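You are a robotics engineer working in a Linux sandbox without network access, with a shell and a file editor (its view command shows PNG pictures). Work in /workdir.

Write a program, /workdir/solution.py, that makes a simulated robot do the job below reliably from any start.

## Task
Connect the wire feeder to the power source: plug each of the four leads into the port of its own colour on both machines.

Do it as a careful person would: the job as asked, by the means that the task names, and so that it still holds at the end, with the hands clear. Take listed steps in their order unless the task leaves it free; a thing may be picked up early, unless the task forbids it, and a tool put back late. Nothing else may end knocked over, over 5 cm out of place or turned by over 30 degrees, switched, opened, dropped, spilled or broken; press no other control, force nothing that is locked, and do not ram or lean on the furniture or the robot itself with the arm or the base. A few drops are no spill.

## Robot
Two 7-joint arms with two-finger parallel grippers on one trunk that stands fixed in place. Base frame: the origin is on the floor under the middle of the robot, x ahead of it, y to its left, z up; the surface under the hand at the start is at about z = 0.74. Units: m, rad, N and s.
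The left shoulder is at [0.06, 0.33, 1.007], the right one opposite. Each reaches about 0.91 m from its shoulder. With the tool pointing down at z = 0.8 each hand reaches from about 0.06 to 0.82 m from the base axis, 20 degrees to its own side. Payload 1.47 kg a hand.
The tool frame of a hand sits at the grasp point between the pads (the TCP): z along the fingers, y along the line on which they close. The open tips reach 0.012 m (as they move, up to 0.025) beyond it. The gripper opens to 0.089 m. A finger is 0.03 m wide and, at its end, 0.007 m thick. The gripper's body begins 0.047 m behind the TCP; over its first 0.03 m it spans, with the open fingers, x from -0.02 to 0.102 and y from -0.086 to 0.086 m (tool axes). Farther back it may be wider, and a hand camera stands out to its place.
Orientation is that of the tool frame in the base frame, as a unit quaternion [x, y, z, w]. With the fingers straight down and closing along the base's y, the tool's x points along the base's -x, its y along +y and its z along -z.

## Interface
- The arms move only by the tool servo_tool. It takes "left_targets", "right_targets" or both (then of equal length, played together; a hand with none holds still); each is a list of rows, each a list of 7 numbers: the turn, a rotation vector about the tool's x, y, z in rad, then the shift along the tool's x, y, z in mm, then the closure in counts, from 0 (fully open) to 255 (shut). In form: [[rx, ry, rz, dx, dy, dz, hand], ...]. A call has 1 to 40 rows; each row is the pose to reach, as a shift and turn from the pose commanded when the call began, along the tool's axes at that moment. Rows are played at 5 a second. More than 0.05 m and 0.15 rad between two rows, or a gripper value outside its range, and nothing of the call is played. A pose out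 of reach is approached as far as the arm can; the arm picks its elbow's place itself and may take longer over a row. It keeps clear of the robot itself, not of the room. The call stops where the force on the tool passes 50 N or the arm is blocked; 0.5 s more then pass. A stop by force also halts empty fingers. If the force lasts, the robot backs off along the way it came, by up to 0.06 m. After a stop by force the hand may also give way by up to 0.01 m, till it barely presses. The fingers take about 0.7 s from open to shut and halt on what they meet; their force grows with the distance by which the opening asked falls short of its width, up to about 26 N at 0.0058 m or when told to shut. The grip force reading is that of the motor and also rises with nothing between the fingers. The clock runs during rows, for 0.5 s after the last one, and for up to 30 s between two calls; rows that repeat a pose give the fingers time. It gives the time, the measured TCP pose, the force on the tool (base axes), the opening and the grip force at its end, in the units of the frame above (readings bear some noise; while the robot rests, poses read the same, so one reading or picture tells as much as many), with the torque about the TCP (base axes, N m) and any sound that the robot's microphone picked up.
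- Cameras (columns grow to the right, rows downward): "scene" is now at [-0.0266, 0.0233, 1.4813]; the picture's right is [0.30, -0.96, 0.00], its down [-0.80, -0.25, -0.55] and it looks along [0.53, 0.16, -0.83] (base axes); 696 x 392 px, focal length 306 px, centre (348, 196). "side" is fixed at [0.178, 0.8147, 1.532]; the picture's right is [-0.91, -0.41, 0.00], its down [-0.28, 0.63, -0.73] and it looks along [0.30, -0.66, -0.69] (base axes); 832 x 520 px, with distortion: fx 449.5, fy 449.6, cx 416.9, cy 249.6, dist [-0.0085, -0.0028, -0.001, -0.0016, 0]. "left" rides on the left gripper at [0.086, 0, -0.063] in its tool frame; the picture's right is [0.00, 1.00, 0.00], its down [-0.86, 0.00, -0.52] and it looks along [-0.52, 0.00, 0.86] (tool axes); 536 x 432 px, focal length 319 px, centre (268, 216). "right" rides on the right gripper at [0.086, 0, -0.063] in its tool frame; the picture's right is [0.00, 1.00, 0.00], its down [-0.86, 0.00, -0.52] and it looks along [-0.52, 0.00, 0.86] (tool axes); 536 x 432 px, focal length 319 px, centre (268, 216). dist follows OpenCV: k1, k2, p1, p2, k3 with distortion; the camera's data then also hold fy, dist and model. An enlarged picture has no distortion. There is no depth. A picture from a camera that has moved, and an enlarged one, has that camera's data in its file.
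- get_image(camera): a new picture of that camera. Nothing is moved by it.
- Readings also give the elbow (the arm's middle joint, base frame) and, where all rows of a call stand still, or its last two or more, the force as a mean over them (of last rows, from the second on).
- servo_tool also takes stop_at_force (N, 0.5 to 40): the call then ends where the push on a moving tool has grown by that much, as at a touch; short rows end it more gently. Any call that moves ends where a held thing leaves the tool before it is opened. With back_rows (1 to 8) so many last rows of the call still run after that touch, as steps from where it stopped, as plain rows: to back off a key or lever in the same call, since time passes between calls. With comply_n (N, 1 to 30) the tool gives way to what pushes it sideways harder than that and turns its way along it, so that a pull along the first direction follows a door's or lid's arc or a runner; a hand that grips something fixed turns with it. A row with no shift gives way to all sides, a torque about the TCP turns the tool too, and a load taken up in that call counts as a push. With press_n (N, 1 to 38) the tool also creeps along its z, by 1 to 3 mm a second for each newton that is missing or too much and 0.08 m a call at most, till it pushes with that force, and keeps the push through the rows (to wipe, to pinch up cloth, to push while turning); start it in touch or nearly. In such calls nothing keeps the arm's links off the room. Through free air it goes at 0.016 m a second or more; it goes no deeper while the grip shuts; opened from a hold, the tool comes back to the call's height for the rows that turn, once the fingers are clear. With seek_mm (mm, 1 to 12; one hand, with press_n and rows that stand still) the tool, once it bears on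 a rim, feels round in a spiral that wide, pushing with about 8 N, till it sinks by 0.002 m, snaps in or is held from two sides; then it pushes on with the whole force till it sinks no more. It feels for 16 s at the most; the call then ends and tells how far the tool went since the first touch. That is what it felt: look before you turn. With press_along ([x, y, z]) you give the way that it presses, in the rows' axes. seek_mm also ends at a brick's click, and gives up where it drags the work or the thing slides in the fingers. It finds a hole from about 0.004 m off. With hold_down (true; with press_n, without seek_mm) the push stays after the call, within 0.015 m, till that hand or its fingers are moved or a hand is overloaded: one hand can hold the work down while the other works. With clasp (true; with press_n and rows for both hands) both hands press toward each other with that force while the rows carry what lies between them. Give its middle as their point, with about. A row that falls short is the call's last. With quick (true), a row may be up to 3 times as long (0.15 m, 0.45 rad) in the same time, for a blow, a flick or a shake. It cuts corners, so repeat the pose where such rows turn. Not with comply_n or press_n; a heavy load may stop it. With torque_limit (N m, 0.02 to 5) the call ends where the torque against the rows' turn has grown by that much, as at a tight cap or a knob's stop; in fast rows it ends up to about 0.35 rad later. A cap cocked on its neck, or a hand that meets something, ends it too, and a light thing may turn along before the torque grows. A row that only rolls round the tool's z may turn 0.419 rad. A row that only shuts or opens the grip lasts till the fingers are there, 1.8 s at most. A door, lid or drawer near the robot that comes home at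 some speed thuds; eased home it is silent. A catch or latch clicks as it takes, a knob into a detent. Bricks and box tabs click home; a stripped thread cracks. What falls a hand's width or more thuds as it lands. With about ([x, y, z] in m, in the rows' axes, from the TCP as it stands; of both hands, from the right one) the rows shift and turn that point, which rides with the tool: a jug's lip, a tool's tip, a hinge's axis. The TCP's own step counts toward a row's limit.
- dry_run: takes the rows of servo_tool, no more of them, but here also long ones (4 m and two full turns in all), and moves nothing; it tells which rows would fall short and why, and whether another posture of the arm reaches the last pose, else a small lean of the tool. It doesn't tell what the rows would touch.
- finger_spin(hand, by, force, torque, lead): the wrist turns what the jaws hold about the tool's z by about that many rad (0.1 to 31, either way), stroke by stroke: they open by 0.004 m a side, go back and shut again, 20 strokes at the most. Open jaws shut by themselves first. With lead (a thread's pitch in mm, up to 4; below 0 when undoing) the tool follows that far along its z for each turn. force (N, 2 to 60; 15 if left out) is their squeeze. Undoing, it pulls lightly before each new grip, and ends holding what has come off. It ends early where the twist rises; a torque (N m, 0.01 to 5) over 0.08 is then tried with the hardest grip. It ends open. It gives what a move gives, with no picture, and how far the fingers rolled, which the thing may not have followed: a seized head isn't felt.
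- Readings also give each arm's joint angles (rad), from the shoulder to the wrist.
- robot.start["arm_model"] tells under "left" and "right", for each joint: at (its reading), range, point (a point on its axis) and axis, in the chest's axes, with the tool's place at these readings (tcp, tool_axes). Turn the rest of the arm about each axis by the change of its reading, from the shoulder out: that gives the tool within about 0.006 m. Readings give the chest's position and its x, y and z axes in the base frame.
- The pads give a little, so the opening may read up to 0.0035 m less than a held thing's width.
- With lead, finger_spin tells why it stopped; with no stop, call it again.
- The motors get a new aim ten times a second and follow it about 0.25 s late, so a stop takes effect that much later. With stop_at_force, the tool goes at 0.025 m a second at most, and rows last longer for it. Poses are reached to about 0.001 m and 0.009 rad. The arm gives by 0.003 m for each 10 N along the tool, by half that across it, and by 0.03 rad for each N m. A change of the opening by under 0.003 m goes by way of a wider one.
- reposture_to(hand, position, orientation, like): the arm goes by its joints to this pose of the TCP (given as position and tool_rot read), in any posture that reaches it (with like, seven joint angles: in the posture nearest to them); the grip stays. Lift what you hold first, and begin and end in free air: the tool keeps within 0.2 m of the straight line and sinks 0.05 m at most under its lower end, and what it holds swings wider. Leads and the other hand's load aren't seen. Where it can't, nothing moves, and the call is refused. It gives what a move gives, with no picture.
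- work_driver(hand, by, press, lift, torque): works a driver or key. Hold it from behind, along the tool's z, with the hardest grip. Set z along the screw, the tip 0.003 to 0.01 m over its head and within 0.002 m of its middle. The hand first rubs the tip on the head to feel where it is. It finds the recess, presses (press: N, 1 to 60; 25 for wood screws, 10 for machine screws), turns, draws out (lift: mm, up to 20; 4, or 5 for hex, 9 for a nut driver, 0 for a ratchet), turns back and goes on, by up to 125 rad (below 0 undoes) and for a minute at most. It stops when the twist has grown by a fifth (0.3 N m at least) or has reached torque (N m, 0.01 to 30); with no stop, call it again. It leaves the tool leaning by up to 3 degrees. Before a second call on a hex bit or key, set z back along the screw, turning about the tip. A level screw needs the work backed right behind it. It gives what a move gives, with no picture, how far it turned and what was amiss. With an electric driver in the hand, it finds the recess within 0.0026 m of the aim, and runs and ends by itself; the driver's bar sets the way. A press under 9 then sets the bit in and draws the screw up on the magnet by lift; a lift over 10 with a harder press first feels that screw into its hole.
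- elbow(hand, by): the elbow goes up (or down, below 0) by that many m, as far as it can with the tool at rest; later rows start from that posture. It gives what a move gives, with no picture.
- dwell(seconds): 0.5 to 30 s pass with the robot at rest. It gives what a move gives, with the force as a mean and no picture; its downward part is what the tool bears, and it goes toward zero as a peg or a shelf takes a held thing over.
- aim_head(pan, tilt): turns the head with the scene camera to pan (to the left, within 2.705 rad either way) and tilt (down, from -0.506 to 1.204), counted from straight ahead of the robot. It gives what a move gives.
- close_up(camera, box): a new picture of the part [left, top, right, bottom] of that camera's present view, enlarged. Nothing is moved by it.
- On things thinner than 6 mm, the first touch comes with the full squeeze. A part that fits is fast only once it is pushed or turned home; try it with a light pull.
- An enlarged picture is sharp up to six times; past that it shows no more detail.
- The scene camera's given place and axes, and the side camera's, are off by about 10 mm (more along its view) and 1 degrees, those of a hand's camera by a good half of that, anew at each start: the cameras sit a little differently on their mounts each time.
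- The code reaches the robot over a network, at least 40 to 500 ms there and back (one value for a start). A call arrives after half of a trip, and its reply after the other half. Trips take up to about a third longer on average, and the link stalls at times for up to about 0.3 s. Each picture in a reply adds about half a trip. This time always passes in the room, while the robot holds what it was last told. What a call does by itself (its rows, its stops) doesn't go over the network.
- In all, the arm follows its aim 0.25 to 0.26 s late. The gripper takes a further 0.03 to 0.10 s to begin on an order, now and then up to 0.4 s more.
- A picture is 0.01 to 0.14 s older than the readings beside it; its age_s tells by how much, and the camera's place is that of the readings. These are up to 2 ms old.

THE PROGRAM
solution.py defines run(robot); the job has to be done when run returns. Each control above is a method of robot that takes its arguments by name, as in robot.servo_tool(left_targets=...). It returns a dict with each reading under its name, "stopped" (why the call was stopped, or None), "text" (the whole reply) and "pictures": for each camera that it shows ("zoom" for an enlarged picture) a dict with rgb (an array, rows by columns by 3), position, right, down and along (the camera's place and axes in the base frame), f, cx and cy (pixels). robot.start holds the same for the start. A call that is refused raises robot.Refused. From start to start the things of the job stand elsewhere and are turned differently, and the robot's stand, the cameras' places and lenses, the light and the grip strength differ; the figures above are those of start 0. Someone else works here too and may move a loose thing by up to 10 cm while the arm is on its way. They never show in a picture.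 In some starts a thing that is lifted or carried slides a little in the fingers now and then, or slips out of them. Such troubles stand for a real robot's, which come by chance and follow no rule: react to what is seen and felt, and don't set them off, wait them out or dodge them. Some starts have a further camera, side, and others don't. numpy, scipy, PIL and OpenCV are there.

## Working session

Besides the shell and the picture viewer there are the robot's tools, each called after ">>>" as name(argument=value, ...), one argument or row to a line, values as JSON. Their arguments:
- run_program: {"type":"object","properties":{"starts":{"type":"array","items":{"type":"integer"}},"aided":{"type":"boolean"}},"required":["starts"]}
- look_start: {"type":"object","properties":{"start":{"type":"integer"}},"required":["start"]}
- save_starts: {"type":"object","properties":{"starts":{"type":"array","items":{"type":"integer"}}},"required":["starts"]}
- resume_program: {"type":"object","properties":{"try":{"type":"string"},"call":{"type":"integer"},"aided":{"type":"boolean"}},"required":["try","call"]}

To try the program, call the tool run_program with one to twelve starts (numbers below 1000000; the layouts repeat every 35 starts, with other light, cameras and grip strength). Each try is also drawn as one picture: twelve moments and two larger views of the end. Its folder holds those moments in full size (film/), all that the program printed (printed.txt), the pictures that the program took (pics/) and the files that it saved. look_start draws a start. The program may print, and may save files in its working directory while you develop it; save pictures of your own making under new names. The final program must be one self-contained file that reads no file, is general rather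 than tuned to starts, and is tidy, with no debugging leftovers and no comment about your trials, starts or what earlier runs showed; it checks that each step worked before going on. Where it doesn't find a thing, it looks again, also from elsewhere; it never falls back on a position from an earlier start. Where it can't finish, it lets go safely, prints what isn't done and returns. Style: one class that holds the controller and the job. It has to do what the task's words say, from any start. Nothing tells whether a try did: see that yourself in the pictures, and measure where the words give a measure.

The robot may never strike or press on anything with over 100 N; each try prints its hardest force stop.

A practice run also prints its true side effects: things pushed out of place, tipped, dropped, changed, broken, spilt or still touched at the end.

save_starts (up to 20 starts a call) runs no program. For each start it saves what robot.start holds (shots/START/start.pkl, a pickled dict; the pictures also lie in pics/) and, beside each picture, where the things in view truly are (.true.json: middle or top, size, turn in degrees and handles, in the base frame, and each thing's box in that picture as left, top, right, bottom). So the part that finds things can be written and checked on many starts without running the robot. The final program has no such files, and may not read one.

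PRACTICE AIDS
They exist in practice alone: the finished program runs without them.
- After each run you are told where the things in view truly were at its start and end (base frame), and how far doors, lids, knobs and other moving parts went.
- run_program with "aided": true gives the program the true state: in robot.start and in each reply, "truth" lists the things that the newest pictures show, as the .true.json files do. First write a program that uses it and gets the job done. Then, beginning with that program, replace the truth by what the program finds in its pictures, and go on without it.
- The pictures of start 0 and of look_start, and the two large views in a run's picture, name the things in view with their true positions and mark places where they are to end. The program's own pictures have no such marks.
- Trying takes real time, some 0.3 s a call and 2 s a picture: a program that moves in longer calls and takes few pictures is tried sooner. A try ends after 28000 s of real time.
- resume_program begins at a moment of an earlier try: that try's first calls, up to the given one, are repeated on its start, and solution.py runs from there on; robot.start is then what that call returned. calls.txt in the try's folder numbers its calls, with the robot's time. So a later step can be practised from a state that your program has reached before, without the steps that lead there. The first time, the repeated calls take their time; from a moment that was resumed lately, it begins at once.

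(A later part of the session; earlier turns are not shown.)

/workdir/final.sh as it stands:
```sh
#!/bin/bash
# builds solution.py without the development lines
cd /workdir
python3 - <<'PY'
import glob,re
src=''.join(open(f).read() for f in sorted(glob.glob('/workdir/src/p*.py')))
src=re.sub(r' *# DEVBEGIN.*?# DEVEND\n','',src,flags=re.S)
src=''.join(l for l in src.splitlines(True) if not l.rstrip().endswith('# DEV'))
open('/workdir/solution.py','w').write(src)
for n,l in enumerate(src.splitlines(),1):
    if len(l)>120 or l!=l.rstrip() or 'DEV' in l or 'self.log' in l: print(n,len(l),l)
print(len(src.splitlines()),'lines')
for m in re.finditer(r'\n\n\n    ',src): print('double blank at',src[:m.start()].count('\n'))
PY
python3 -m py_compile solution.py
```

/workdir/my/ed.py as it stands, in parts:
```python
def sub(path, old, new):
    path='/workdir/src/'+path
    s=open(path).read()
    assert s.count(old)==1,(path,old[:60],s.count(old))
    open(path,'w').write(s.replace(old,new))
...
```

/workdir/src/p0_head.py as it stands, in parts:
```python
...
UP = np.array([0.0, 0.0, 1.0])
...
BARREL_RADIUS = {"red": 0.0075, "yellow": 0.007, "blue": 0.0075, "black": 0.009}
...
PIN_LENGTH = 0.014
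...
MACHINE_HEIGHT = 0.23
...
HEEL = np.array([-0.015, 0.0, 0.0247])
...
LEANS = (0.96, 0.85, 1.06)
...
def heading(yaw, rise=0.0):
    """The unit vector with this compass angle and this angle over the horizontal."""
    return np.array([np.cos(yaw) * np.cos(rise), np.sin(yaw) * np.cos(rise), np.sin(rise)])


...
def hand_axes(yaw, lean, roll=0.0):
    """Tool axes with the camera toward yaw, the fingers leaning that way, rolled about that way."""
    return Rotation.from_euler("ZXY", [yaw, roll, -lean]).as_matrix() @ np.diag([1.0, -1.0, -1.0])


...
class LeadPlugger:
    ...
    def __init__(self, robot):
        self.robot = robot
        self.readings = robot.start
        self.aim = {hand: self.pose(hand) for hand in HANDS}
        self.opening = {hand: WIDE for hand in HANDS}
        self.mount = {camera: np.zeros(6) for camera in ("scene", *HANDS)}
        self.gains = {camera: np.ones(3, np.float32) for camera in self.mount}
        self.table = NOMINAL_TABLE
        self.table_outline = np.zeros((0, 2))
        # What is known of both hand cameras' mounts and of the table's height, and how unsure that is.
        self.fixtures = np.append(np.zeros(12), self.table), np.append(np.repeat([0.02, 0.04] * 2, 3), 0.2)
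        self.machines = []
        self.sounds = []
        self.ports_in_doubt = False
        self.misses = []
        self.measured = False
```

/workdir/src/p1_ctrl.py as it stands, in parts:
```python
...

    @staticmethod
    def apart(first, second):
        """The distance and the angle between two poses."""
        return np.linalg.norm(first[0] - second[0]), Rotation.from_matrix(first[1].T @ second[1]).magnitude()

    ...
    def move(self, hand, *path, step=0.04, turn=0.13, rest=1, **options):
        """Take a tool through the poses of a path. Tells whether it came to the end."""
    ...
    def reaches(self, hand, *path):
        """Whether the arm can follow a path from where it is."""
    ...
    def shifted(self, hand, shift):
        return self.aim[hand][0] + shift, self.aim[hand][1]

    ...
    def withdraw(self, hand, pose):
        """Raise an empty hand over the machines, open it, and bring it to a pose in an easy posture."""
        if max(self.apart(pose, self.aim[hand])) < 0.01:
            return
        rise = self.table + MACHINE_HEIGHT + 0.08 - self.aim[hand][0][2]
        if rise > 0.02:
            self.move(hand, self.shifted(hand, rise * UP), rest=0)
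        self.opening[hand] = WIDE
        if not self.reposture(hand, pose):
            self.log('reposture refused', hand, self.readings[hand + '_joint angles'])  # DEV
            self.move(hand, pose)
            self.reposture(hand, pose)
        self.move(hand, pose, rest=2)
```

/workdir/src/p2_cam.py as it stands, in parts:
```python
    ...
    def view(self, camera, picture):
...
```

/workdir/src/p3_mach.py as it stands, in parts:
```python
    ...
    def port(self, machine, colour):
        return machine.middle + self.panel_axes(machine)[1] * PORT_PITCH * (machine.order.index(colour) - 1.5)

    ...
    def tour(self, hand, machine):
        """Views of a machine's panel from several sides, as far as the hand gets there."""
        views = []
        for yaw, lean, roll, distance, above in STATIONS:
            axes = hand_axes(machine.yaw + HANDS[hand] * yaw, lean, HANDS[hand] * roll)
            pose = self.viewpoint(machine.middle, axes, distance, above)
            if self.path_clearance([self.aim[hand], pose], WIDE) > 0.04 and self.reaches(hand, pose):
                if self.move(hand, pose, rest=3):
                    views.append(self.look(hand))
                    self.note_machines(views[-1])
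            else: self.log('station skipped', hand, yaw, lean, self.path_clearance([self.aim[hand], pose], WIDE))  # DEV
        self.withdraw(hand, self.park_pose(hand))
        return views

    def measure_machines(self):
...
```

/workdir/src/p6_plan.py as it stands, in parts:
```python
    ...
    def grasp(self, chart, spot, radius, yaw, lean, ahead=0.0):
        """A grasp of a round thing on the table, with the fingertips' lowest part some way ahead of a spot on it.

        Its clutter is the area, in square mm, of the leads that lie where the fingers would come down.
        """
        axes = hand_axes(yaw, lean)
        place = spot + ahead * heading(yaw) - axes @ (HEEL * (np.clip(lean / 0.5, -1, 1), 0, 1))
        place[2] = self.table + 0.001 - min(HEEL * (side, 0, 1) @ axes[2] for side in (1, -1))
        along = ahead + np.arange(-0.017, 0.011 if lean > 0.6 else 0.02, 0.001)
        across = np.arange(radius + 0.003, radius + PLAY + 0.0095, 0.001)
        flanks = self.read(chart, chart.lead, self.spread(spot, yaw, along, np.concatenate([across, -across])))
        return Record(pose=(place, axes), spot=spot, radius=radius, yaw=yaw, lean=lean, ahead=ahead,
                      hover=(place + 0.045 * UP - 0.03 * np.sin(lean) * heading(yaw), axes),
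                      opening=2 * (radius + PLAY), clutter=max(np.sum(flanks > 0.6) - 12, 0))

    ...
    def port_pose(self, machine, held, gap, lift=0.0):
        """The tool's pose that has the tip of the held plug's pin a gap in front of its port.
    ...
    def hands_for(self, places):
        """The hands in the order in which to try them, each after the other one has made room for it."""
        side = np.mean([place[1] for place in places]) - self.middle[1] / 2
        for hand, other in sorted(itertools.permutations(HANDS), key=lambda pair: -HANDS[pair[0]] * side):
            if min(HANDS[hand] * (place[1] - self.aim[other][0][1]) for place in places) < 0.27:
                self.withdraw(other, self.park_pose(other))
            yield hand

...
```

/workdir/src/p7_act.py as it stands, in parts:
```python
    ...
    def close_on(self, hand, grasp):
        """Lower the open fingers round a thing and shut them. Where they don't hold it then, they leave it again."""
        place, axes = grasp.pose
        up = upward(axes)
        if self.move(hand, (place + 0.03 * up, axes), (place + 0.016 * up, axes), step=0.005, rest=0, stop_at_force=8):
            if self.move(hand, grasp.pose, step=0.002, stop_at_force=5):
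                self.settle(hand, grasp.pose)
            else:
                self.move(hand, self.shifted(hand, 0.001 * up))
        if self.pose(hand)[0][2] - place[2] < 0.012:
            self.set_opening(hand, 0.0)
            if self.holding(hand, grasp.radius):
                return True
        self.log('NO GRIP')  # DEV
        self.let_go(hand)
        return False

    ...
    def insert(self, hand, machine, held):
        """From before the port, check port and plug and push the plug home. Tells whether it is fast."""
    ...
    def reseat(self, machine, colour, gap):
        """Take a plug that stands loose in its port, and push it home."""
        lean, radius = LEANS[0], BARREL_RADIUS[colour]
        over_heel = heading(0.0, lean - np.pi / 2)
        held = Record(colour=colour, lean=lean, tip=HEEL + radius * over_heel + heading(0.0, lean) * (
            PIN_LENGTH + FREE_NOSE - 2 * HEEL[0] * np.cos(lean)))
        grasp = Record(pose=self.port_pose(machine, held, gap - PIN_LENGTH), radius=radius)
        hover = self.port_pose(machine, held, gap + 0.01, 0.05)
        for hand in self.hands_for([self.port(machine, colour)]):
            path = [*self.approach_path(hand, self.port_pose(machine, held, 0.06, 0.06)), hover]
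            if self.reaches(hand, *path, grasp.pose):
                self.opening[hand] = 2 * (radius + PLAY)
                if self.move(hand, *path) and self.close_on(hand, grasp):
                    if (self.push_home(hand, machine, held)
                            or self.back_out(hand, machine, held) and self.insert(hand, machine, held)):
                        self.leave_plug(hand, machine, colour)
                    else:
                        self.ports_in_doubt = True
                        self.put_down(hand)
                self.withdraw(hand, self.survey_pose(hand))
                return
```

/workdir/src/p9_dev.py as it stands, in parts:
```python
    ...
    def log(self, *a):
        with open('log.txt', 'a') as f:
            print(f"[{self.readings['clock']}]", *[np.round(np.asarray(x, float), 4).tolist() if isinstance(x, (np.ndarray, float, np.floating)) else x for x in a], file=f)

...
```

```bash
cd /workdir && cat my/lg.sh; my/lg.sh 024_start39 0 40 260; echo; my/lg.sh 024_start40 136 250 175 | grep -v kept
```

```text
#!/bin/bash
# lg.sh run t0 t1
awk -v a=$2 -v b=$3 '{t=substr($1,2)+0; if (t>=a && t<=b) print}' /workdir/runs/$1/log.txt | cut -c1-${4:-330}
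[4.8]    . l [0.3302, 0.4596, 1.14] err 0.4 0.005 F [0.3, 0.1, -0.3] w 0.0888 q [-0.1, -0.8, -0.2, 2.2, -0.1, 1.4, -0.3]
[9.2]    . r [0.3299, -0.4596, 1.1402] err 0.5 0.003 F [0.2, 0.1, -0.9] w 0.089 q [-0.2, -0.8, -0.2, 2.2, -0.1, 1.4, -0.4]
[13.7]    . l [0.3677, 0.2096, 1.0082] err 1.5 0.003 F [1.2, 0.4, -0.5] w 0.0888 q [0.0, -1.1, 0.6, 2.9, 0.2, 0.7, 0.5]
[16.6]    . l [0.4168, 0.09, 0.9043] err 3.3 0.004 F [0.8, 0.2, -0.4] w 0.0888 q [-0.7, -1.0, 1.6, 2.4, 0.0, 0.7, 1.4]
[19.4]    . l [0.448, 0.1986, 0.8766] err 2.9 0.002 F [-0.7, 0.3, 0.3] w 0.0888 q [-0.8, -1.4, 1.7, 2.9, -0.4, -0.3, 2.2]
[19.4]   dry left 2 left hand would fall short: row 1, 2 (row 1: the arm would meet the robot's body; short by 0.011 m and 0.14 rad; another posture of the arm reaches the last pose)
[19.4] station skipped left 0.0 0.88 0.1011
[19.4]   dry left 2 left hand would fall short: row 1, 2 (row 1: the arm would meet the robot's body; short by 0.08 m and 0.489 rad; another posture of the arm reaches the last pose)
[19.4] station skipped left -0.55 1.05 0.0935
[20.8]    . l [0.4478, 0.1972, 0.89] err 160.0 0.003 F [0.0, 0.4, 0.0] w 0.0888 q [-0.7, -1.4, 1.6, 2.9, -0.4, -0.2, 2.1] stops so far: 1 stopped in row 2 (left hand): the arm was blocked (arm near the robot's body); the commanded pose is now the m
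[25.6]    . l [0.3297, 0.4598, 1.1401] err 0.4 0.003 F [-0.1, -0.8, -0.4] w 0.0888 q [-0.1, -0.8, -0.2, 2.3, -0.1, 1.4, -0.3] stops so far: 1
[29.1]    . r [0.3546, -0.0797, 1.0093] err 2.6 0.006 F [0.1, 0.2, -0.2] w 0.089 q [-0.1, -1.0, 0.9, 2.7, 0.4, 0.7, 0.6] stops so far: 1
[32.1]    . r [0.402, 0.0341, 0.9026] err 1.9 0.003 F [0.7, 0.8, -0.2] w 0.089 q [-0.8, -0.9, 1.8, 2.1, -0.1, 0.9, 1.6] stops so far: 1
[34.4]    . r [0.4496, -0.0702, 0.8763] err 2.9 0.001 F [0.7, -0.6, -0.1] w 0.089 q [-0.7, -1.3, 1.7, 2.7, -0.4, -0.0, 2.1] stops so far: 1
[37.0]    . r [0.4336, -0.1064, 0.8534] err 0.7 0.006 F [-0.6, 0.9, -0.3] w 0.089 q [-0.9, -1.0, 1.5, 2.8, -0.8, -0.6, 1.7] stops so far: 1
[39.5]    . r [0.4578, -0.2211, 0.9156] err 2.0 0.004 F [-1.5, -0.4, -0.1] w 0.089 q [-2.1, -0.8, 1.8, 2.7, -1.1, -1.6, 0.8] stops so far: 1
ports [('red', [0.578, 0.204, 0.79]), ('red', [0.582, -0.184, 0.79]), ('yellow', [0.579, 0.14, 0.79]), ('yellow', [0.561, 0.006, 0.79]), ('blue', [0.578, 0.268, 0.79]), ('blue', [0.575, -0.121, 0.79]), ('black', [0.578, 0.332, 0.79]), ('black', [0.568, -0.057,

[138.8]    . r [0.4405, -0.2367, 1.0982] err 0.3 0.003 F [-0.6, 0.2, -0.5] w 0.0883 q [0.4, -0.6, -0.1, 2.3, -0.2, 1.0, 0.4]
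[138.8] errands red(0.490,0.315,77,0.86) black(0.543,-0.268,-47,0.75) black(0.470,0.289,72,0.71) yellow(0.423,0.279,90,0.91) yellow(0.428,-0.322,-88,0.87) blue(0.324,0.216,92,
[138.8] plans 0 clutter 69
[138.8] rests 4 grasps 12
[138.8] lay out left red [0.4902, 0.3154] 77 spot [0.4902, 0.3154] by [0.015, -0.075] L 0.0 ahead 0.0 lean 0.0 clutter 0
[144.8]    . l [0.4902, 0.3145, 0.8103] err 1.0 0.007 F [0.8, -0.1, -0.7] w 0.0237 q [-0.8, 0.2, 0.9, 2.4, -0.3, 0.6, 1.6]
[144.8] centre 0.0 0.9661 clutter 18
[146.9]    . l [0.4908, 0.315, 0.7827] err 1.2 0.007 F [-0.2, -0.1, 2.4] w 0.0237 q [-0.8, 0.3, 0.8, 2.4, -0.4, 0.6, 1.7]
[148.1]    . l [0.4906, 0.3146, 0.7827] err 17.0 0.007 F [-1.1, 0.9, 1.2] w 0.0237 q [-0.8, 0.3, 0.8, 2.4, -0.4, 0.6, 1.6] stopped in row 3 (left hand): the force on the tool 
[149.1]    . l [0.4902, 0.315, 0.7836] err 1.3 0.007 F [0.4, 0.4, 0.3] w 0.0237 q [-0.8, 0.3, 0.8, 2.4, -0.4, 0.6, 1.6]
[149.1] NO GRIP
[150.4]    . l [0.4903, 0.3162, 0.8289] err 1.7 0.007 F [-0.7, -0.1, -0.3] w 0.0237 q [-0.9, 0.1, 0.9, 2.4, -0.2, 0.7, 1.5]
[150.4] ===  red not in
[152.2]    . l [0.4904, 0.3156, 1.0494] err 0.6 0.007 F [-0.4, 0.9, -0.3] w 0.0237 q [-0.9, -0.3, 0.8, 2.0, 0.2, 1.3, 1.2]
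[156.4]    . l [0.4403, 0.3231, 1.0985] err 0.4 0.005 F [0.9, 0.9, -0.1] w 0.0885 q [-0.5, -0.7, 0.3, 2.4, 0.3, 1.1, -0.2]
[156.4] errands red(0.490,0.315,76,0.87) black(0.543,-0.269,-47,0.76) black(0.470,0.289,72,0.71) yellow(0.423,0.279,90,0.93) yellow(0.428,-0.322,-88,0.88) blue(0.325,0.215,91,
[156.4] plans 0 clutter 73
[156.4] rests 4 grasps 12
[156.4] lay out left red [0.4903, 0.3146] 76 spot [0.4903, 0.3146] by [0.015, -0.075] L 0.0 ahead 0.0 lean 0.0 clutter 0
[162.5]    . l [0.4909, 0.3145, 0.81] err 0.9 0.003 F [0.1, -1.5, 0.2] w 0.0232 q [-0.9, 0.2, 0.9, 2.4, -0.3, 0.6, 1.6]
[162.5] centre 0.0 0.9649 clutter 6
[164.6]    . l [0.4908, 0.3145, 0.7829] err 1.3 0.003 F [-0.1, 0.6, 1.6] w 0.0235 q [-0.8, 0.3, 0.8, 2.4, -0.4, 0.6, 1.7]
[165.8]    . l [0.4905, 0.3137, 0.7822] err 16.5 0.002 F [0.0, 1.1, -0.2] w 0.0231 q [-0.8, 0.3, 0.8, 2.4, -0.4, 0.6, 1.7] stopped in row 3 (left hand): the force on the tool 
[166.8]    . l [0.4903, 0.3147, 0.7832] err 0.8 0.003 F [-0.4, -0.6, -0.3] w 0.0231 q [-0.8, 0.3, 0.8, 2.4, -0.4, 0.6, 1.7]
[166.8] NO GRIP
[168.1]    . l [0.4907, 0.3143, 0.8283] err 1.0 0.003 F [-0.1, 0.2, 1.5] w 0.0231 q [-0.9, 0.2, 0.9, 2.4, -0.2, 0.7, 1.5]
[168.1] ===  red not in
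[169.9]    . l [0.4893, 0.3141, 1.0503] err 1.2 0.004 F [0.3, -0.1, -0.1] w 0.0231 q [-0.9, -0.3, 0.8, 2.0, 0.2, 1.3, 1.2]
[174.0]    . l [0.4403, 0.3231, 1.0984] err 0.4 0.001 F [-0.1, -0.6, 0.1] w 0.0887 q [-0.4, -0.7, 0.3, 2.4, 0.3, 1.1, -0.2]
[174.0] errands red(0.490,0.313,77,0.87) black(0.543,-0.270,-48,0.76) black(0.471,0.287,72,0.72) yellow(0.423,0.279,90,0.91) yellow(0.428,-0.322,-87,0.88) blue(0.324,0.215,91,
[174.0] plans 1 clutter 74
[174.0] deliver left red lean 1.06
[179.3]    . l [0.48, 0.2689, 0.8108] err 0.6 0.003 F [-0.1, 0.4, -0.4] w 0.0235 q [-1.3, -1.4, 1.8, 2.2, 0.4, 0.9, 1.6]
[179.3] hover red [0.4905, 0.3153, 0.7475] 1.3738 [0.94, 0.98, 0.0, 1.0, 0.0, 0.56, 0.0] clutter 17 moved 0.0024 0.0278
[182.1]    . l [0.4868, 0.2974, 0.782] err 0.4 0.003 F [-0.3, 0.5, 0.7] w 0.0235 q [-1.4, -1.4, 1.9, 2.2, 0.5, 0.8, 1.6]
[183.9]    . l [0.4871, 0.2975, 0.7768] err 10.7 0.003 F [-0.3, 0.7, 0.6] w 0.0235 q [-1.4, -1.4, 1.9, 2.2, 0.5, 0.8, 1.6] stopped in row 6 (left hand): the force on the tool 
[184.9]    . l [0.4869, 0.2963, 0.7777] err 0.8 0.003 F [0.1, 0.2, -0.4] w 0.0235 q [-1.4, -1.4, 1.9, 2.2, 0.5, 0.8, 1.6]
[186.2]    . l [0.4871, 0.2972, 0.7794] err 1.6 0.003 F [0.1, -0.2, 3.8] w 0.0002 q [-1.4, -1.4, 1.9, 2.2, 0.5, 0.8, 1.6]
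[186.2] NO GRIP
[187.6]    . l [0.4872, 0.2976, 0.7776] err 0.7 0.003 F [-0.5, 0.9, 0.1] w 0.0219 q [-1.4, -1.4, 1.9, 2.2, 0.5, 0.8, 1.6]
[189.0]    . l [0.4871, 0.2967, 0.8221] err 0.9 0.005 F [0.3, -0.2, -0.7] w 0.0219 q [-1.3, -1.4, 1.8, 2.3, 0.4, 0.9, 1.6]
[189.0] ===  red not in
[190.8]    . l [0.4858, 0.2966, 1.0498] err 1.2 0.003 F [-0.2, 0.0, -0.3] w 0.0219 q [-1.2, -1.2, 1.3, 2.2, 0.2, 1.1, 1.3]
[194.8]    . l [0.441, 0.323, 1.0983] err 0.4 0.002 F [0.3, 0.1, 0.2] w 0.0882 q [-0.4, -0.7, 0.3, 2.4, 0.3, 1.1, -0.2]
[194.8] errands red(0.490,0.310,80,0.86) black(0.543,-0.271,-49,0.75) black(0.465,0.288,72,0.56) yellow(0.424,0.279,89,0.94) yellow(0.428,-0.322,-87,0.88) blue(0.325,0.216,92,
[194.8] plans 1 clutter 79
[194.8] deliver left red lean 1.06
[199.9]    . l [0.4822, 0.2654, 0.8108] err 1.0 0.003 F [-0.5, -0.4, 0.4] w 0.0233 q [-1.3, -1.4, 1.8, 2.2, 0.4, 1.0, 1.6]
[199.9] hover red [0.4903, 0.3117, 0.7475] 1.3992 [0.95, 0.99, 0.0, 1.0, 0.0, 0.6, 0.0] clutter 0 moved 0.0015 0.001
[202.7]    . l [0.4876, 0.2933, 0.7819] err 0.5 0.003 F [0.0, 1.1, -0.3] w 0.0233 q [-1.4, -1.4, 1.9, 2.2, 0.5, 0.9, 1.6]
[204.4]    . l [0.4879, 0.2938, 0.7782] err 12.1 0.004 F [-0.8, 0.1, 0.2] w 0.0233 q [-1.4, -1.4, 1.9, 2.2, 0.5, 0.9, 1.6] stopped in row 5 (left hand): the force on the tool 
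[205.3]    . l [0.4872, 0.2937, 0.7792] err 0.3 0.003 F [-0.3, 0.5, -0.8] w 0.0233 q [-1.4, -1.4, 1.9, 2.2, 0.5, 0.9, 1.6]
[205.3] NO GRIP
[206.7]    . l [0.4866, 0.2938, 0.825] err 1.0 0.003 F [0.1, -0.3, -0.2] w 0.0233 q [-1.3, -1.4, 1.8, 2.2, 0.4, 0.9, 1.6]
[206.7] ===  red not in
[208.7]    . l [0.4872, 0.2943, 1.0511] err 1.4 0.004 F [-0.6, 0.1, 0.5] w 0.0233 q [-1.3, -1.2, 1.3, 2.1, 0.1, 1.2, 1.3]
[212.9]    . l [0.4407, 0.323, 1.0985] err 0.2 0.004 F [-0.1, 0.7, 0.5] w 0.0887 q [-0.4, -0.7, 0.3, 2.4, 0.3, 1.1, -0.2]
[212.9] errands red(0.490,0.310,80,0.87) black(0.543,-0.271,-49,0.75) black(0.465,0.289,72,0.56) yellow(0.423,0.279,90,0.93) yellow(0.428,-0.322,-87,0.87) blue(0.324,0.216,91,
[212.9] rests 4 grasps 12
[212.9] lay out left red [0.4903, 0.3104] 80 spot [0.4903, 0.3104] by [-0.0011, -0.1049] L 0.0 ahead -0.011 lean 0.0 clutter 0
[219.4]    . l [0.492, 0.3212, 0.8111] err 0.4 0.004 F [0.3, -0.1, 0.2] w 0.0236 q [-0.1, 0.1, 0.1, 2.4, -0.0, 0.6, -1.7]
[219.4] centre 0.001 0.9535 clutter 34
[221.6]    . l [0.4927, 0.3211, 0.7815] err 0.3 0.006 F [0.0, -0.3, 0.1] w 0.0236 q [-0.1, 0.2, 0.1, 2.4, -0.0, 0.5, -1.7]
[224.2]    . l [0.4929, 0.3214, 0.7657] err 0.3 0.004 F [0.5, 0.0, 1.5] w 0.0236 q [-0.1, 0.3, 0.1, 2.4, -0.1, 0.5, -1.7]
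[225.7]    . l [0.4929, 0.3213, 0.7657] err 0.2 0.004 F [0.3, -0.6, -0.4] w 0.0148 q [-0.1, 0.3, 0.1, 2.4, -0.1, 0.5, -1.7]
[232.7]    . l [0.4914, 0.2167, 0.8058] err 0.5 0.001 F [0.1, 0.6, 0.4] w 0.0148 q [0.1, 0.2, 0.2, 2.3, -0.1, 0.6, -1.3]
[233.5]    . l [0.4914, 0.2167, 0.8058] err 0.5 0.001 F [0.3, 0.3, 0.6] w 0.0148 q [0.1, 0.2, 0.2, 2.3, -0.1, 0.6, -1.3]
[236.2]    . l [0.4911, 0.2169, 0.767] err 0.6 0.001 F [0.3, 0.6, -0.7] w 0.0148 q [0.1, 0.3, 0.2, 2.3, -0.1, 0.5, -1.3]
[237.6]    . l [0.491, 0.2166, 0.7672] err 0.3 0.001 F [0.1, 1.0, 0.3] w 0.0247 q [0.1, 0.3, 0.2, 2.3, -0.1, 0.5, -1.3]
[239.0]    . l [0.4907, 0.2167, 0.8124] err 0.6 0.003 F [0.4, 0.8, 0.4] w 0.0244 q [0.1, 0.2, 0.2, 2.3, -0.1, 0.6, -1.3]
[239.0] ===  red not in
[240.8]    . l [0.4907, 0.2159, 1.0481] err 2.0 0.002 F [-0.4, 0.2, -0.9] w 0.0605 q [0.0, -0.1, 0.2, 1.9, 0.0, 1.3, -1.4]
[244.4]    . l [0.4402, 0.3231, 1.0983] err 0.5 0.005 F [0.6, 0.1, 0.1] w 0.0885 q [-0.4, -0.7, 0.3, 2.4, 0.3, 1.1, -0.2]
[244.4] errands red(0.489,0.220,63,0.90) black(0.542,-0.271,-49,0.76) black(0.458,0.285,74,0.67) yellow(0.424,0.274,90,0.94) yellow(0.428,-0.327,-86,0.89) blue(0.325,0.216,91,
[244.4] plans 3 clutter 0
[244.4] deliver left red lean 0.96
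[249.2]    . l [0.4685, 0.181, 0.8124] err 1.0 0.007 F [-0.6, 0.0, -0.4] w 0.0232 q [-1.1, -1.3, 1.8, 2.3, 0.5, 0.8, 1.5]
[249.2] hover red [0.489, 0.2221, 0.7475] 1.1119 [0.96, 0.97, 0.0, 1.0, 0.0, 0.76, 0.0] clutter 0 moved 0.002 0.0122
```

```bash
cd /workdir && cat my/k.py; cat my/m.py; cat my/c.py | head -40; cat my/sv.py | head -40
```

```text
"""helpers for kept records"""
import sys,pickle,glob,cv2,numpy as np,importlib
sys.path.insert(0,'/workdir'); sys.path.insert(0,'/workdir/my')
import solution as S
from collections import Counter
def load(run,n):
    f=glob.glob(f'/workdir/runs/{run}/k{int(n):03d}_*.pkl')[0]
    d=pickle.load(open(f,'rb'))
    P=S.LeadPlugger.__new__(S.LeadPlugger)
    P.mount=d['mount'];P.machines=d['machines'];P.table=d['table'];P.gains={};P.readings={'clock':d['clock']};P.table_outline=d.get('outline',np.zeros((0,2)))
    P.log=lambda *a:None
    for v in d['views']:
        v.rgb=cv2.imdecode(v.rgb,1).astype(np.float32)*v.gains; P.gains[v.camera]=v.gains
    d['name']=f.split('_')[-1][:-4]
    return P,d
def bgr(v): return np.ascontiguousarray(v.rgb.clip(0,255).astype(np.uint8)[...,::-1])
def tile(ims,cols,out,maxw=1700):
    H=max(i.shape[0] for i in ims);W=max(i.shape[1] for i in ims)
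    ims=[cv2.copyMakeBorder(i,0,H-i.shape[0],0,W-i.shape[1],0) for i in ims]
    while len(ims)%cols: ims.append(np.zeros_like(ims[0]))
    im=np.vstack([np.hstack(ims[i:i+cols]) for i in range(0,len(ims),cols)])
    if im.shape[1]>maxw:
        k=maxw/im.shape[1]; im=cv2.resize(im,None,fx=k,fy=k,interpolation=cv2.INTER_AREA)
    cv2.imwrite(out,im)
if __name__=='__main__':
    run=sys.argv[1]; cols=int(sys.argv[2]); ims=[]
    for n in sys.argv[3:]:
        P,d=load(run,n)
        for v in d['views']:
            im=bgr(v); cv2.putText(im,f"{n} {d['name']} {v.camera}",(5,18),0,0.55,(0,255,255),1); ims.append(im)
    tile(ims,cols,'/workdir/my/out.png')
"""m.py cols run:n ... : survey mosaics or raw views"""
import sys; sys.path.insert(0,'/workdir/my')
from k import *; import sv
ims=[]
for a in sys.argv[2:]:
    if ':' in a: run,a=a.split(':')
    P,d=load(run,a); im=sv.mosaic(P,d) if d['name']=='survey' else cv2.resize(bgr(d['views'][0]),None,fx=0.75,fy=0.75,interpolation=cv2.INTER_AREA)
    cv2.putText(im,f"{run[9:]}:{a} t{d['clock']:.0f}",(5,18),0,0.6,(0,255,255),2); ims.append(im)
tile(ims,int(sys.argv[1]),'/workdir/my/out.png',1760)
import sys,time; sys.path.insert(0,'/workdir/my')
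from k import *; import solution_013 as O, vis
rng=np.random.default_rng(0); fs=sorted(glob.glob('/workdir/runs/01[23]*/k*survey.pkl')); bad=[];n=0;T=0
for f in rng.choice(fs,50,replace=False):
    run,k=f.split('/')[-2],f.split('/')[-1][1:4]
    P,d=load(run,k); P.table_outline=np.zeros((0,2)); ch=P.chart(d['views'],P.middle-(0.15,0,0),np.array([0.4,0.72]),0.00125)
    for c in S.COLOURS:
        for p in P.find_plugs(ch,c)[:len(P.waiting(c))]:
            t=time.time(); new=P.follow_cable(p); T+=time.time()-t; old=O.LeadPlugger.follow_cable(P,p); n+=1
            if not old or not new: print(run,k,c,len(old),len(new)); continue
            D=np.array([[np.linalg.norm(a.place[:2]-b[1][:2]) for b in old] for a in new]); j=D.argmin(1)
            ye=np.array([abs(S.wrap(a.yaw-old[i][2])) for a,i in zip(new,j)])[D.min(1)<0.01]
            if D.min(1).max()>0.015 or len(new)<len(old)-4 or np.median(ye)>0.15: print(run,k,c,p.place.round(2),len(old),len(new),D.min(1).max().round(3),np.median(ye).round(2),ye.max().round(2) if len(ye) else 0)
print(n,T/n)
"""sv.py run cols n... : top-down mosaics of surveys"""
import sys; sys.path.insert(0,'/workdir/my')
from k import *
def mosaic(P,d,cell=0.0018):
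    x,y=np.meshgrid(np.arange(P.middle[0]+0.08,0.16,-cell),np.arange(0.6,-0.45,-cell),indexing='ij')
    g=np.dstack([x,y,np.full_like(x,P.table+0.0075)]); out=np.zeros(g.shape,np.float32); best=np.full(x.shape,9.)
    for v in d['views']:
        rgb=P.sample(v,g,P.without_fingers(v)); dist=np.where(np.isnan(rgb[...,0]),9,np.linalg.norm(g-P.eye(v)[0],axis=-1))
        m=dist<best; out[m]=rgb[m]; best=np.minimum(best,dist)
    return np.ascontiguousarray(out.clip(0,255).astype(np.uint8)[...,::-1])
if __name__=='__main__':
    run=sys.argv[1]; ims=[]
    ns=sys.argv[3:] or [f.split('/')[-1][1:4] for f in sorted(glob.glob(f'/workdir/runs/{run}/k*survey.pkl'))]
    for n in ns:
        P,d=load(run,n); im=mosaic(P,d); cv2.putText(im,f"{n} t{d['clock']:.0f}",(5,18),0,0.6,(0,255,255),2); ims.append(im)
    tile(ims,int(sys.argv[2]),'/workdir/my/out.png',1800)
```

```bash
cd /workdir && python3 my/m.py 3 024_start40:7 8 14 024_start41:7 8 024_start42:27
```

```text
(no output)
```

View /workdir/my/out.png

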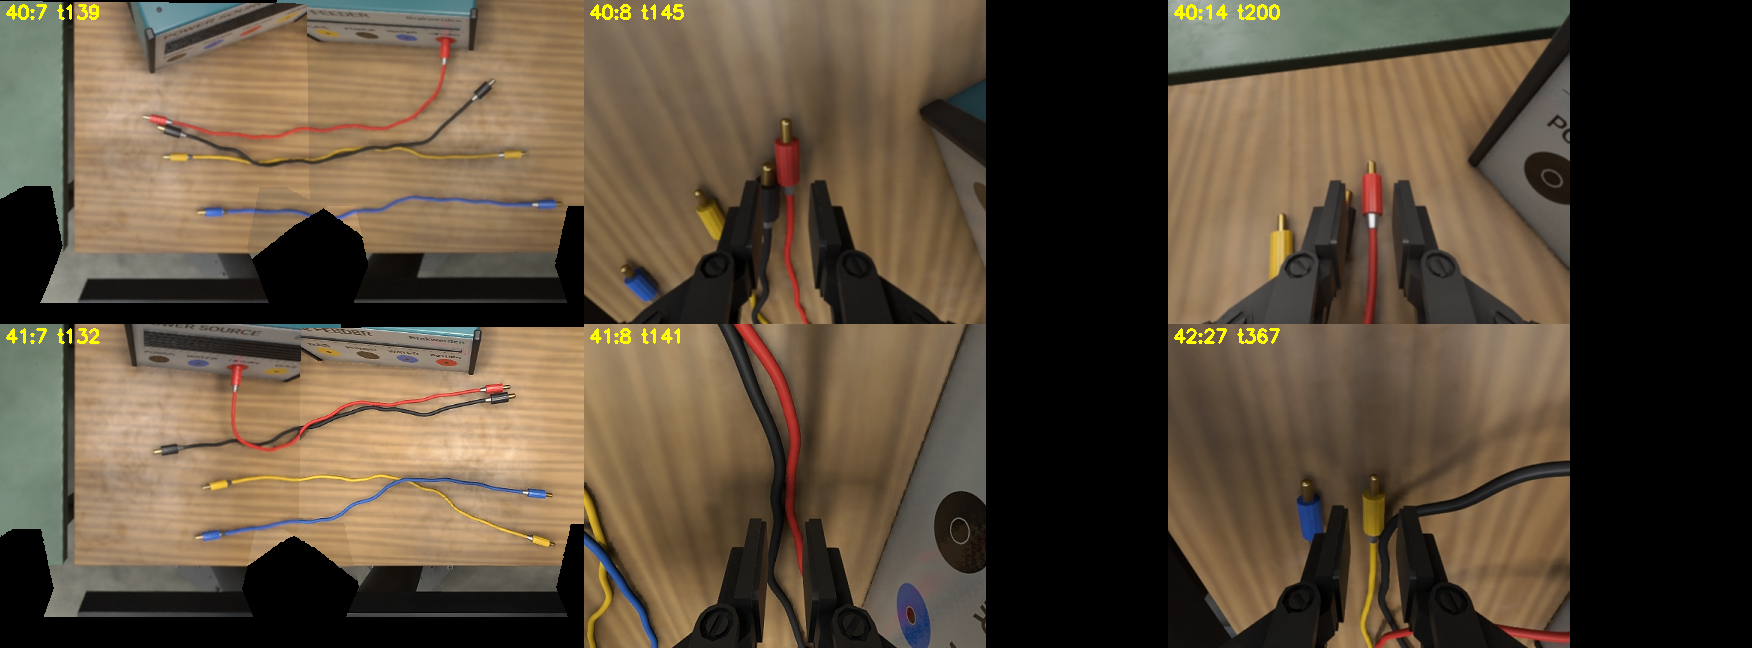

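```bash
cd /workdir && grep -c "blocked" runs/0{13,19,20,24}_*/log.txt | grep -v ":0"; grep -h "blocked" runs/0{13,19,20,24}_*/log.txt | cut -c1-240; grep -c "NO GRIP" runs/0{19,20,24}_*/log.txt | grep -v ":0"; my/lg.sh 024_start41 219 300 200 | grep -v "kept\|outline" | sed -n 8,60p; my/lg.sh 024_start42 366 378 200
```

```text
runs/024_start39/log.txt:1
[20.8]    . l [0.4478, 0.1972, 0.89] err 160.0 0.003 F [0.0, 0.4, 0.0] w 0.0888 q [-0.7, -1.4, 1.6, 2.9, -0.4, -0.2, 2.1] stops so far: 1 stopped in row 2 (left hand): the arm was blocked (arm near the robot's body); the commanded pose is n
runs/019_start25/log.txt:1
runs/024_start40/log.txt:4
runs/024_start41/log.txt:2
runs/024_start42/log.txt:1
[229.2]    . r [0.5585, -0.0759, 0.7668] err 0.2 0.003 F [-0.4, 0.3, 0.1] w 0.0235 q [0.3, 0.7, 0.5, 2.0, -1.6, 1.2, 2.5]
[230.6]    . r [0.5585, -0.0759, 0.7668] err 0.2 0.003 F [-1.1, -1.1, -0.2] w 0.0147 q [0.3, 0.7, 0.5, 2.0, -1.6, 1.2, 2.5]
[230.6] INHAND nose 4.0 lean 1.00 
[239.9]    . r [0.5207, -0.1971, 0.8327] err 1.0 0.005 F [-0.2, 1.4, 0.2] w 0.0147 q [-0.1, 0.1, 0.5, 2.6, -2.4, 0.6, 2.7]
[239.9] INHAND nose 2.8 lean 0.91 
[239.9] port seen off [0.0, 0.0, 0.0]
[243.3]    . r [0.5536, -0.2007, 0.8105] err 0.7 0.005 F [-0.6, 0.5, -0.2] w 0.0147 q [-0.1, 0.3, 0.5, 2.4, -2.4, 0.6, 2.6]
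[244.3]    . r [0.5546, -0.1999, 0.8101] err 0.8 0.005 F [0.0, 1.3, -0.1] w 0.0147 q [-0.1, 0.3, 0.5, 2.4, -2.4, 0.6, 2.6]
[245.3]    . r [0.5538, -0.1998, 0.8112] err 0.8 0.005 F [0.5, 1.3, -1.2] w 0.0147 q [-0.1, 0.3, 0.5, 2.4, -2.4, 0.6, 2.6]
[247.2]    . r [0.5593, -0.2004, 0.811] err 15.0 0.005 F [-0.2, -1.1, 0.0] w 0.0147 q [-0.1, 0.3, 0.5, 2.4, -2.4, 0.6, 2.6] stopped in row 7 (right hand): the force on the tool changed by as much as w
[247.2] touch depth 0.0015 False
[249.2]    . r [0.5634, -0.201, 0.812] err 4.3 0.008 F [-5.2, 0.9, 0.0] w 0.0147 q [-0.1, 0.3, 0.4, 2.4, -2.4, 0.5, 2.6]
[249.2] push 8 depth 0.0055 False
[251.2]    . r [0.5669, -0.2007, 0.8124] err 3.5 0.023 F [-14.8, -0.2, 2.0] w 0.0147 q [-0.1, 0.3, 0.4, 2.4, -2.3, 0.5, 2.5]
[251.2] push 14 depth 0.0085 False
[253.2]    . r [0.5676, -0.2008, 0.8131] err 1.0 0.008 F [-18.5, 0.7, -0.1] w 0.0147 q [-0.1, 0.3, 0.4, 2.3, -2.3, 0.5, 2.5]
[253.2] push 18 depth 0.0091 False
[255.2]    . r [0.5687, -0.2008, 0.8127] err 1.2 0.007 F [-21.0, 1.6, -0.9] w 0.0147 q [-0.2, 0.3, 0.4, 2.3, -2.3, 0.5, 2.5]
[255.2] push 22 depth 0.01 False
[257.2]    . r [0.5709, -0.2012, 0.8125] err 2.2 0.004 F [-22.0, 1.7, -2.5] w 0.0147 q [-0.2, 0.3, 0.4, 2.3, -2.3, 0.5, 2.5]
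[257.2] push 26 depth 0.0121 False
[259.2]    . r [0.5707, -0.2015, 0.811] err 1.5 0.039 F [-3.1, 0.3, -3.0] w 0.0147 q [-0.2, 0.3, 0.4, 2.3, -2.4, 0.5, 2.6]
[262.4]    . r [0.5364, -0.1983, 0.8127] err 3.7 0.021 F [-0.4, -0.2, 0.1] w 0.0147 q [-0.1, 0.2, 0.5, 2.5, -2.4, 0.6, 2.6]
[264.1]    . r [0.5222, -0.1978, 0.8351] err 1.0 0.001 F [-0.1, 0.6, -1.1] w 0.0147 q [-0.1, 0.1, 0.5, 2.5, -2.3, 0.5, 2.6]
[264.1] INHAND nose 8.7 lean 1.00 
[264.1] port seen off [0.0, 0.0, 0.0]
[267.4]    . r [0.5467, -0.1998, 0.811] err 1.2 0.002 F [0.2, -0.4, 0.3] w 0.0147 q [-0.1, 0.3, 0.5, 2.5, -2.4, 0.7, 2.7]
[268.6]    . r [0.5483, -0.1996, 0.811] err 0.8 0.002 F [-0.1, 0.5, -0.8] w 0.0147 q [-0.1, 0.3, 0.5, 2.5, -2.4, 0.7, 2.7]
[270.9]    . r [0.5557, -0.2006, 0.8111] err 13.8 0.002 F [-0.3, -0.1, -0.1] w 0.0147 q [-0.1, 0.3, 0.5, 2.4, -2.4, 0.7, 2.7] stopped in row 9 (right hand): the force on the tool changed by as much as
[270.9] touch depth 0.0039 False
[272.9]    . r [0.5611, -0.2011, 0.8107] err 5.5 0.008 F [-9.0, -1.2, 0.8] w 0.0147 q [-0.1, 0.3, 0.5, 2.4, -2.4, 0.7, 2.7]
[272.9] push 8 depth 0.0092 False
[274.9]    . r [0.5648, -0.2008, 0.8097] err 3.8 0.010 F [-10.2, 1.0, 0.9] w 0.0147 q [-0.1, 0.3, 0.5, 2.4, -2.4, 0.6, 2.7]
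[274.9] push 14 depth 0.0126 False
[276.9]    . r [0.5669, -0.2009, 0.8103] err 2.2 0.015 F [-16.8, 1.9, -0.2] w 0.0147 q [-0.1, 0.3, 0.5, 2.4, -2.4, 0.6, 2.6] heard: snap
[276.9] push 18 depth 0.0144 True
[278.9]    . r [0.5664, -0.2012, 0.8105] err 0.6 0.023 F [-2.8, 0.3, -3.1] w 0.0147 q [-0.1, 0.3, 0.5, 2.4, -2.5, 0.7, 2.7]
[280.9]    . r [0.5662, -0.2013, 0.8102] err 0.4 0.024 F [2.2, -0.6, -0.4] w 0.0147 q [-0.1, 0.3, 0.5, 2.4, -2.5, 0.7, 2.7]
[280.9] pull came -0.0003
[282.3]    . r [0.5638, -0.2005, 0.809] err 2.8 0.000 F [0.0, -0.5, 0.5] w 0.0249 q [-0.1, 0.3, 0.5, 2.4, -2.5, 0.7, 2.7]
[283.9]    . r [0.5386, -0.1988, 0.8543] err 2.9 0.000 F [0.2, 0.2, -0.3] w 0.0249 q [-0.1, 0.1, 0.5, 2.5, -2.4, 0.6, 2.7]
[283.9] ===  red IN
[285.4]    . r [0.5377, -0.1977, 1.0487] err 4.0 0.008 F [0.1, -0.3, -0.3] w 0.0249 q [-0.2, -0.4, 0.4, 2.5, -1.3, 0.1, 1.6]
[289.6]    . r [0.4213, -0.2236, 1.0978] err 0.5 0.005 F [0.0, 0.2, 0.5] w 0.0883 q [0.4, -0.7, -0.0, 2.4, -0.2, 1.1, 0.4]
[289.6] errands black(0.553,-0.298,-80,0.93) black(0.460,0.297,99,0.79) yellow(0.362,0.206,95,0.92) yellow(0.296,-0.372,-110,0.92) blue(0.306,0.221,98,0.90) blue(0.381,-0.365,-96,0.92)
[289.6] plans 0 clutter 0
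[289.6] rests 4 grasps 12
[289.6] lay out right black [0.5531, -0.2975] -80 spot [0.5531, -0.2975] by [-0.026, -0.0434] L 0.0 ahead 0.011 lean 0.0 clutter 0
[296.2]    . r [0.5564, -0.3086, 0.8112] err 1.9 0.002 F [-0.7, -0.2, 0.3] w 0.0266 q [0.1, 0.3, -0.1, 2.1, 0.0, 0.7, 1.4]
[296.2] centre 0.0 0.96 clutter 0
[298.5]    . r [0.555, -0.3088, 0.781] err 0.4 0.002 F [-1.0, -0.5, -0.5] w 0.0266 q [0.1, 0.4, -0.1, 2.1, 0.1, 0.6, 1.4]
[367.1]    . l [0.4053, 0.2689, 0.8113] err 0.7 0.003 F [-0.1, 0.3, -0.4] w 0.023 q [-1.2, -0.5, 1.4, 2.6, 0.8, 0.8, 1.1]
[367.1] kept 27 hover
[367.1] centre -0.001 0.9744 clutter 0
[369.2]    . l [0.4069, 0.2688, 0.7818] err 0.4 0.003 F [0.3, 0.5, 1.1] w 0.023 q [-1.4, -0.4, 1.6, 2.6, 0.8, 0.6, 1.1]
[371.5]    . l [0.4073, 0.269, 0.772] err 6.4 0.003 F [0.4, 0.5, 1.8] w 0.023 q [-1.4, -0.4, 1.7, 2.6, 0.8, 0.6, 1.1] stopped in row 8 (left hand): the force on the tool changed by as much as was aske
[372.4]    . l [0.4065, 0.2689, 0.7729] err 0.1 0.002 F [0.8, 1.2, 0.7] w 0.023 q [-1.4, -0.4, 1.7, 2.6, 0.8, 0.6, 1.1]
[373.8]    . l [0.4094, 0.2685, 0.7777] err 5.6 0.009 F [-0.8, 0.5, 14.8] w 0.0002 q [-1.4, -0.4, 1.7, 2.6, 0.8, 0.6, 1.1]
[373.8] NO GRIP
[376.0]    . l [0.4095, 0.2687, 0.7782] err 6.1 0.009 F [-1.6, -0.4, 0.6] w 0.022 q [-1.4, -0.4, 1.7, 2.6, 0.8, 0.6, 1.1]
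[377.4]    . l [0.4063, 0.2683, 0.8174] err 0.7 0.005 F [0.5, 0.4, 0.1] w 0.022 q [-1.2, -0.5, 1.4, 2.6, 0.7, 0.8, 1.1]
[377.4] ===  yellow not in
```

```bash
cd /workdir && python3 - <<'E'
import sys; sys.path.insert(0,'my')
from ed import *
sub('p1_ctrl.py','''    @staticmethod
    def park_pose(hand):''','''    def raised(self, hand):
        """The pose straight above a hand's present one in which it is higher than the machines."""
        return self.shifted(hand, max(self.table + MACHINE_HEIGHT + 0.08 - self.aim[hand][0][2], 0.0) * UP)

    @staticmethod
    def park_pose(hand):''')
sub('p1_ctrl.py','''        rise = self.table + MACHINE_HEIGHT + 0.08 - self.aim[hand][0][2]
        if rise > 0.02:
            self.move(hand, self.shifted(hand, rise * UP), rest=0)
''','''        if self.apart(self.raised(hand), self.aim[hand])[0] > 0.02:
            self.move(hand, self.raised(hand), rest=0)
''')
sub('p3_mach.py','''        self.withdraw(hand, self.park_pose(hand))
        return views
''','''        way_back = [view.tool for view in views[:-1]]
        while way_back and not self.reaches(hand, self.raised(hand)):
            self.move(hand, way_back.pop(), rest=0)
        self.withdraw(hand, self.park_pose(hand))
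        return views
''')
sub('p0_head.py','''        self.misses = []
''','''        self.misses = []
        self.failed_grasps = []
''')
sub('p6_plan.py','''        Its clutter is the area, in square mm, of the leads that lie where the fingers would come down.
        """
        axes = hand_axes(yaw, lean)
        place = spot + ahead * heading(yaw) - axes @ (HEEL * (np.clip(lean / 0.5, -1, 1), 0, 1))
''','''        Its clutter is the area, in square mm, of the leads that lie where the fingers would come down.
        A grasp that has failed at the same place counts as a cable in the way.
        """
        axes, foot = hand_axes(yaw, lean), spot + ahead * heading(yaw)
        place = foot - axes @ (HEEL * (np.clip(lean / 0.5, -1, 1), 0, 1))
''')
sub('p6_plan.py','''        return Record(pose=(place, axes), spot=spot, radius=radius, yaw=yaw, lean=lean, ahead=ahead,
''','''        failures = sum(np.linalg.norm(failed.foot - foot) < 0.008 for failed in self.failed_grasps)
        return Record(pose=(place, axes), spot=spot, foot=foot, radius=radius, yaw=yaw, lean=lean, ahead=ahead,
''')
sub('p6_plan.py','''clutter=max(np.sum(flanks > 0.6) - 12, 0))''','''clutter=max(np.sum(flanks > 0.6) - 12, 0) + 60 * failures)''')
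sub('p7_act.py','''        self.log('NO GRIP')  # DEV
''','''        self.log('NO GRIP')  # DEV
        self.failed_grasps.append(grasp)
''')
sub('p7_act.py','''        grasp = Record(pose=self.port_pose(machine, held, gap - PIN_LENGTH), radius=radius)
''','''        grasp = Record(pose=self.port_pose(machine, held, gap - PIN_LENGTH), foot=port, radius=radius)
''')
sub('p7_act.py','''        lean, radius = LEANS[0], BARREL_RADIUS[colour]
''','''        lean, radius, port = LEANS[0], BARREL_RADIUS[colour], self.port(machine, colour)
''')
sub('p7_act.py','''        for hand in self.hands_for([self.port(machine, colour)]):
''','''        for hand in self.hands_for([port]):
''')
E
sed -i 's/P.log=lambda \*a:None/P.log=lambda *a:None; P.failed_grasps=[]; P.misses=[]/' my/k.py
./final.sh; python3 my/lint.py; ./build.sh
```

```text
1407 lines
unused fn __init__
undefined self attrs set() unused methods {'__init__', 'run'}
```

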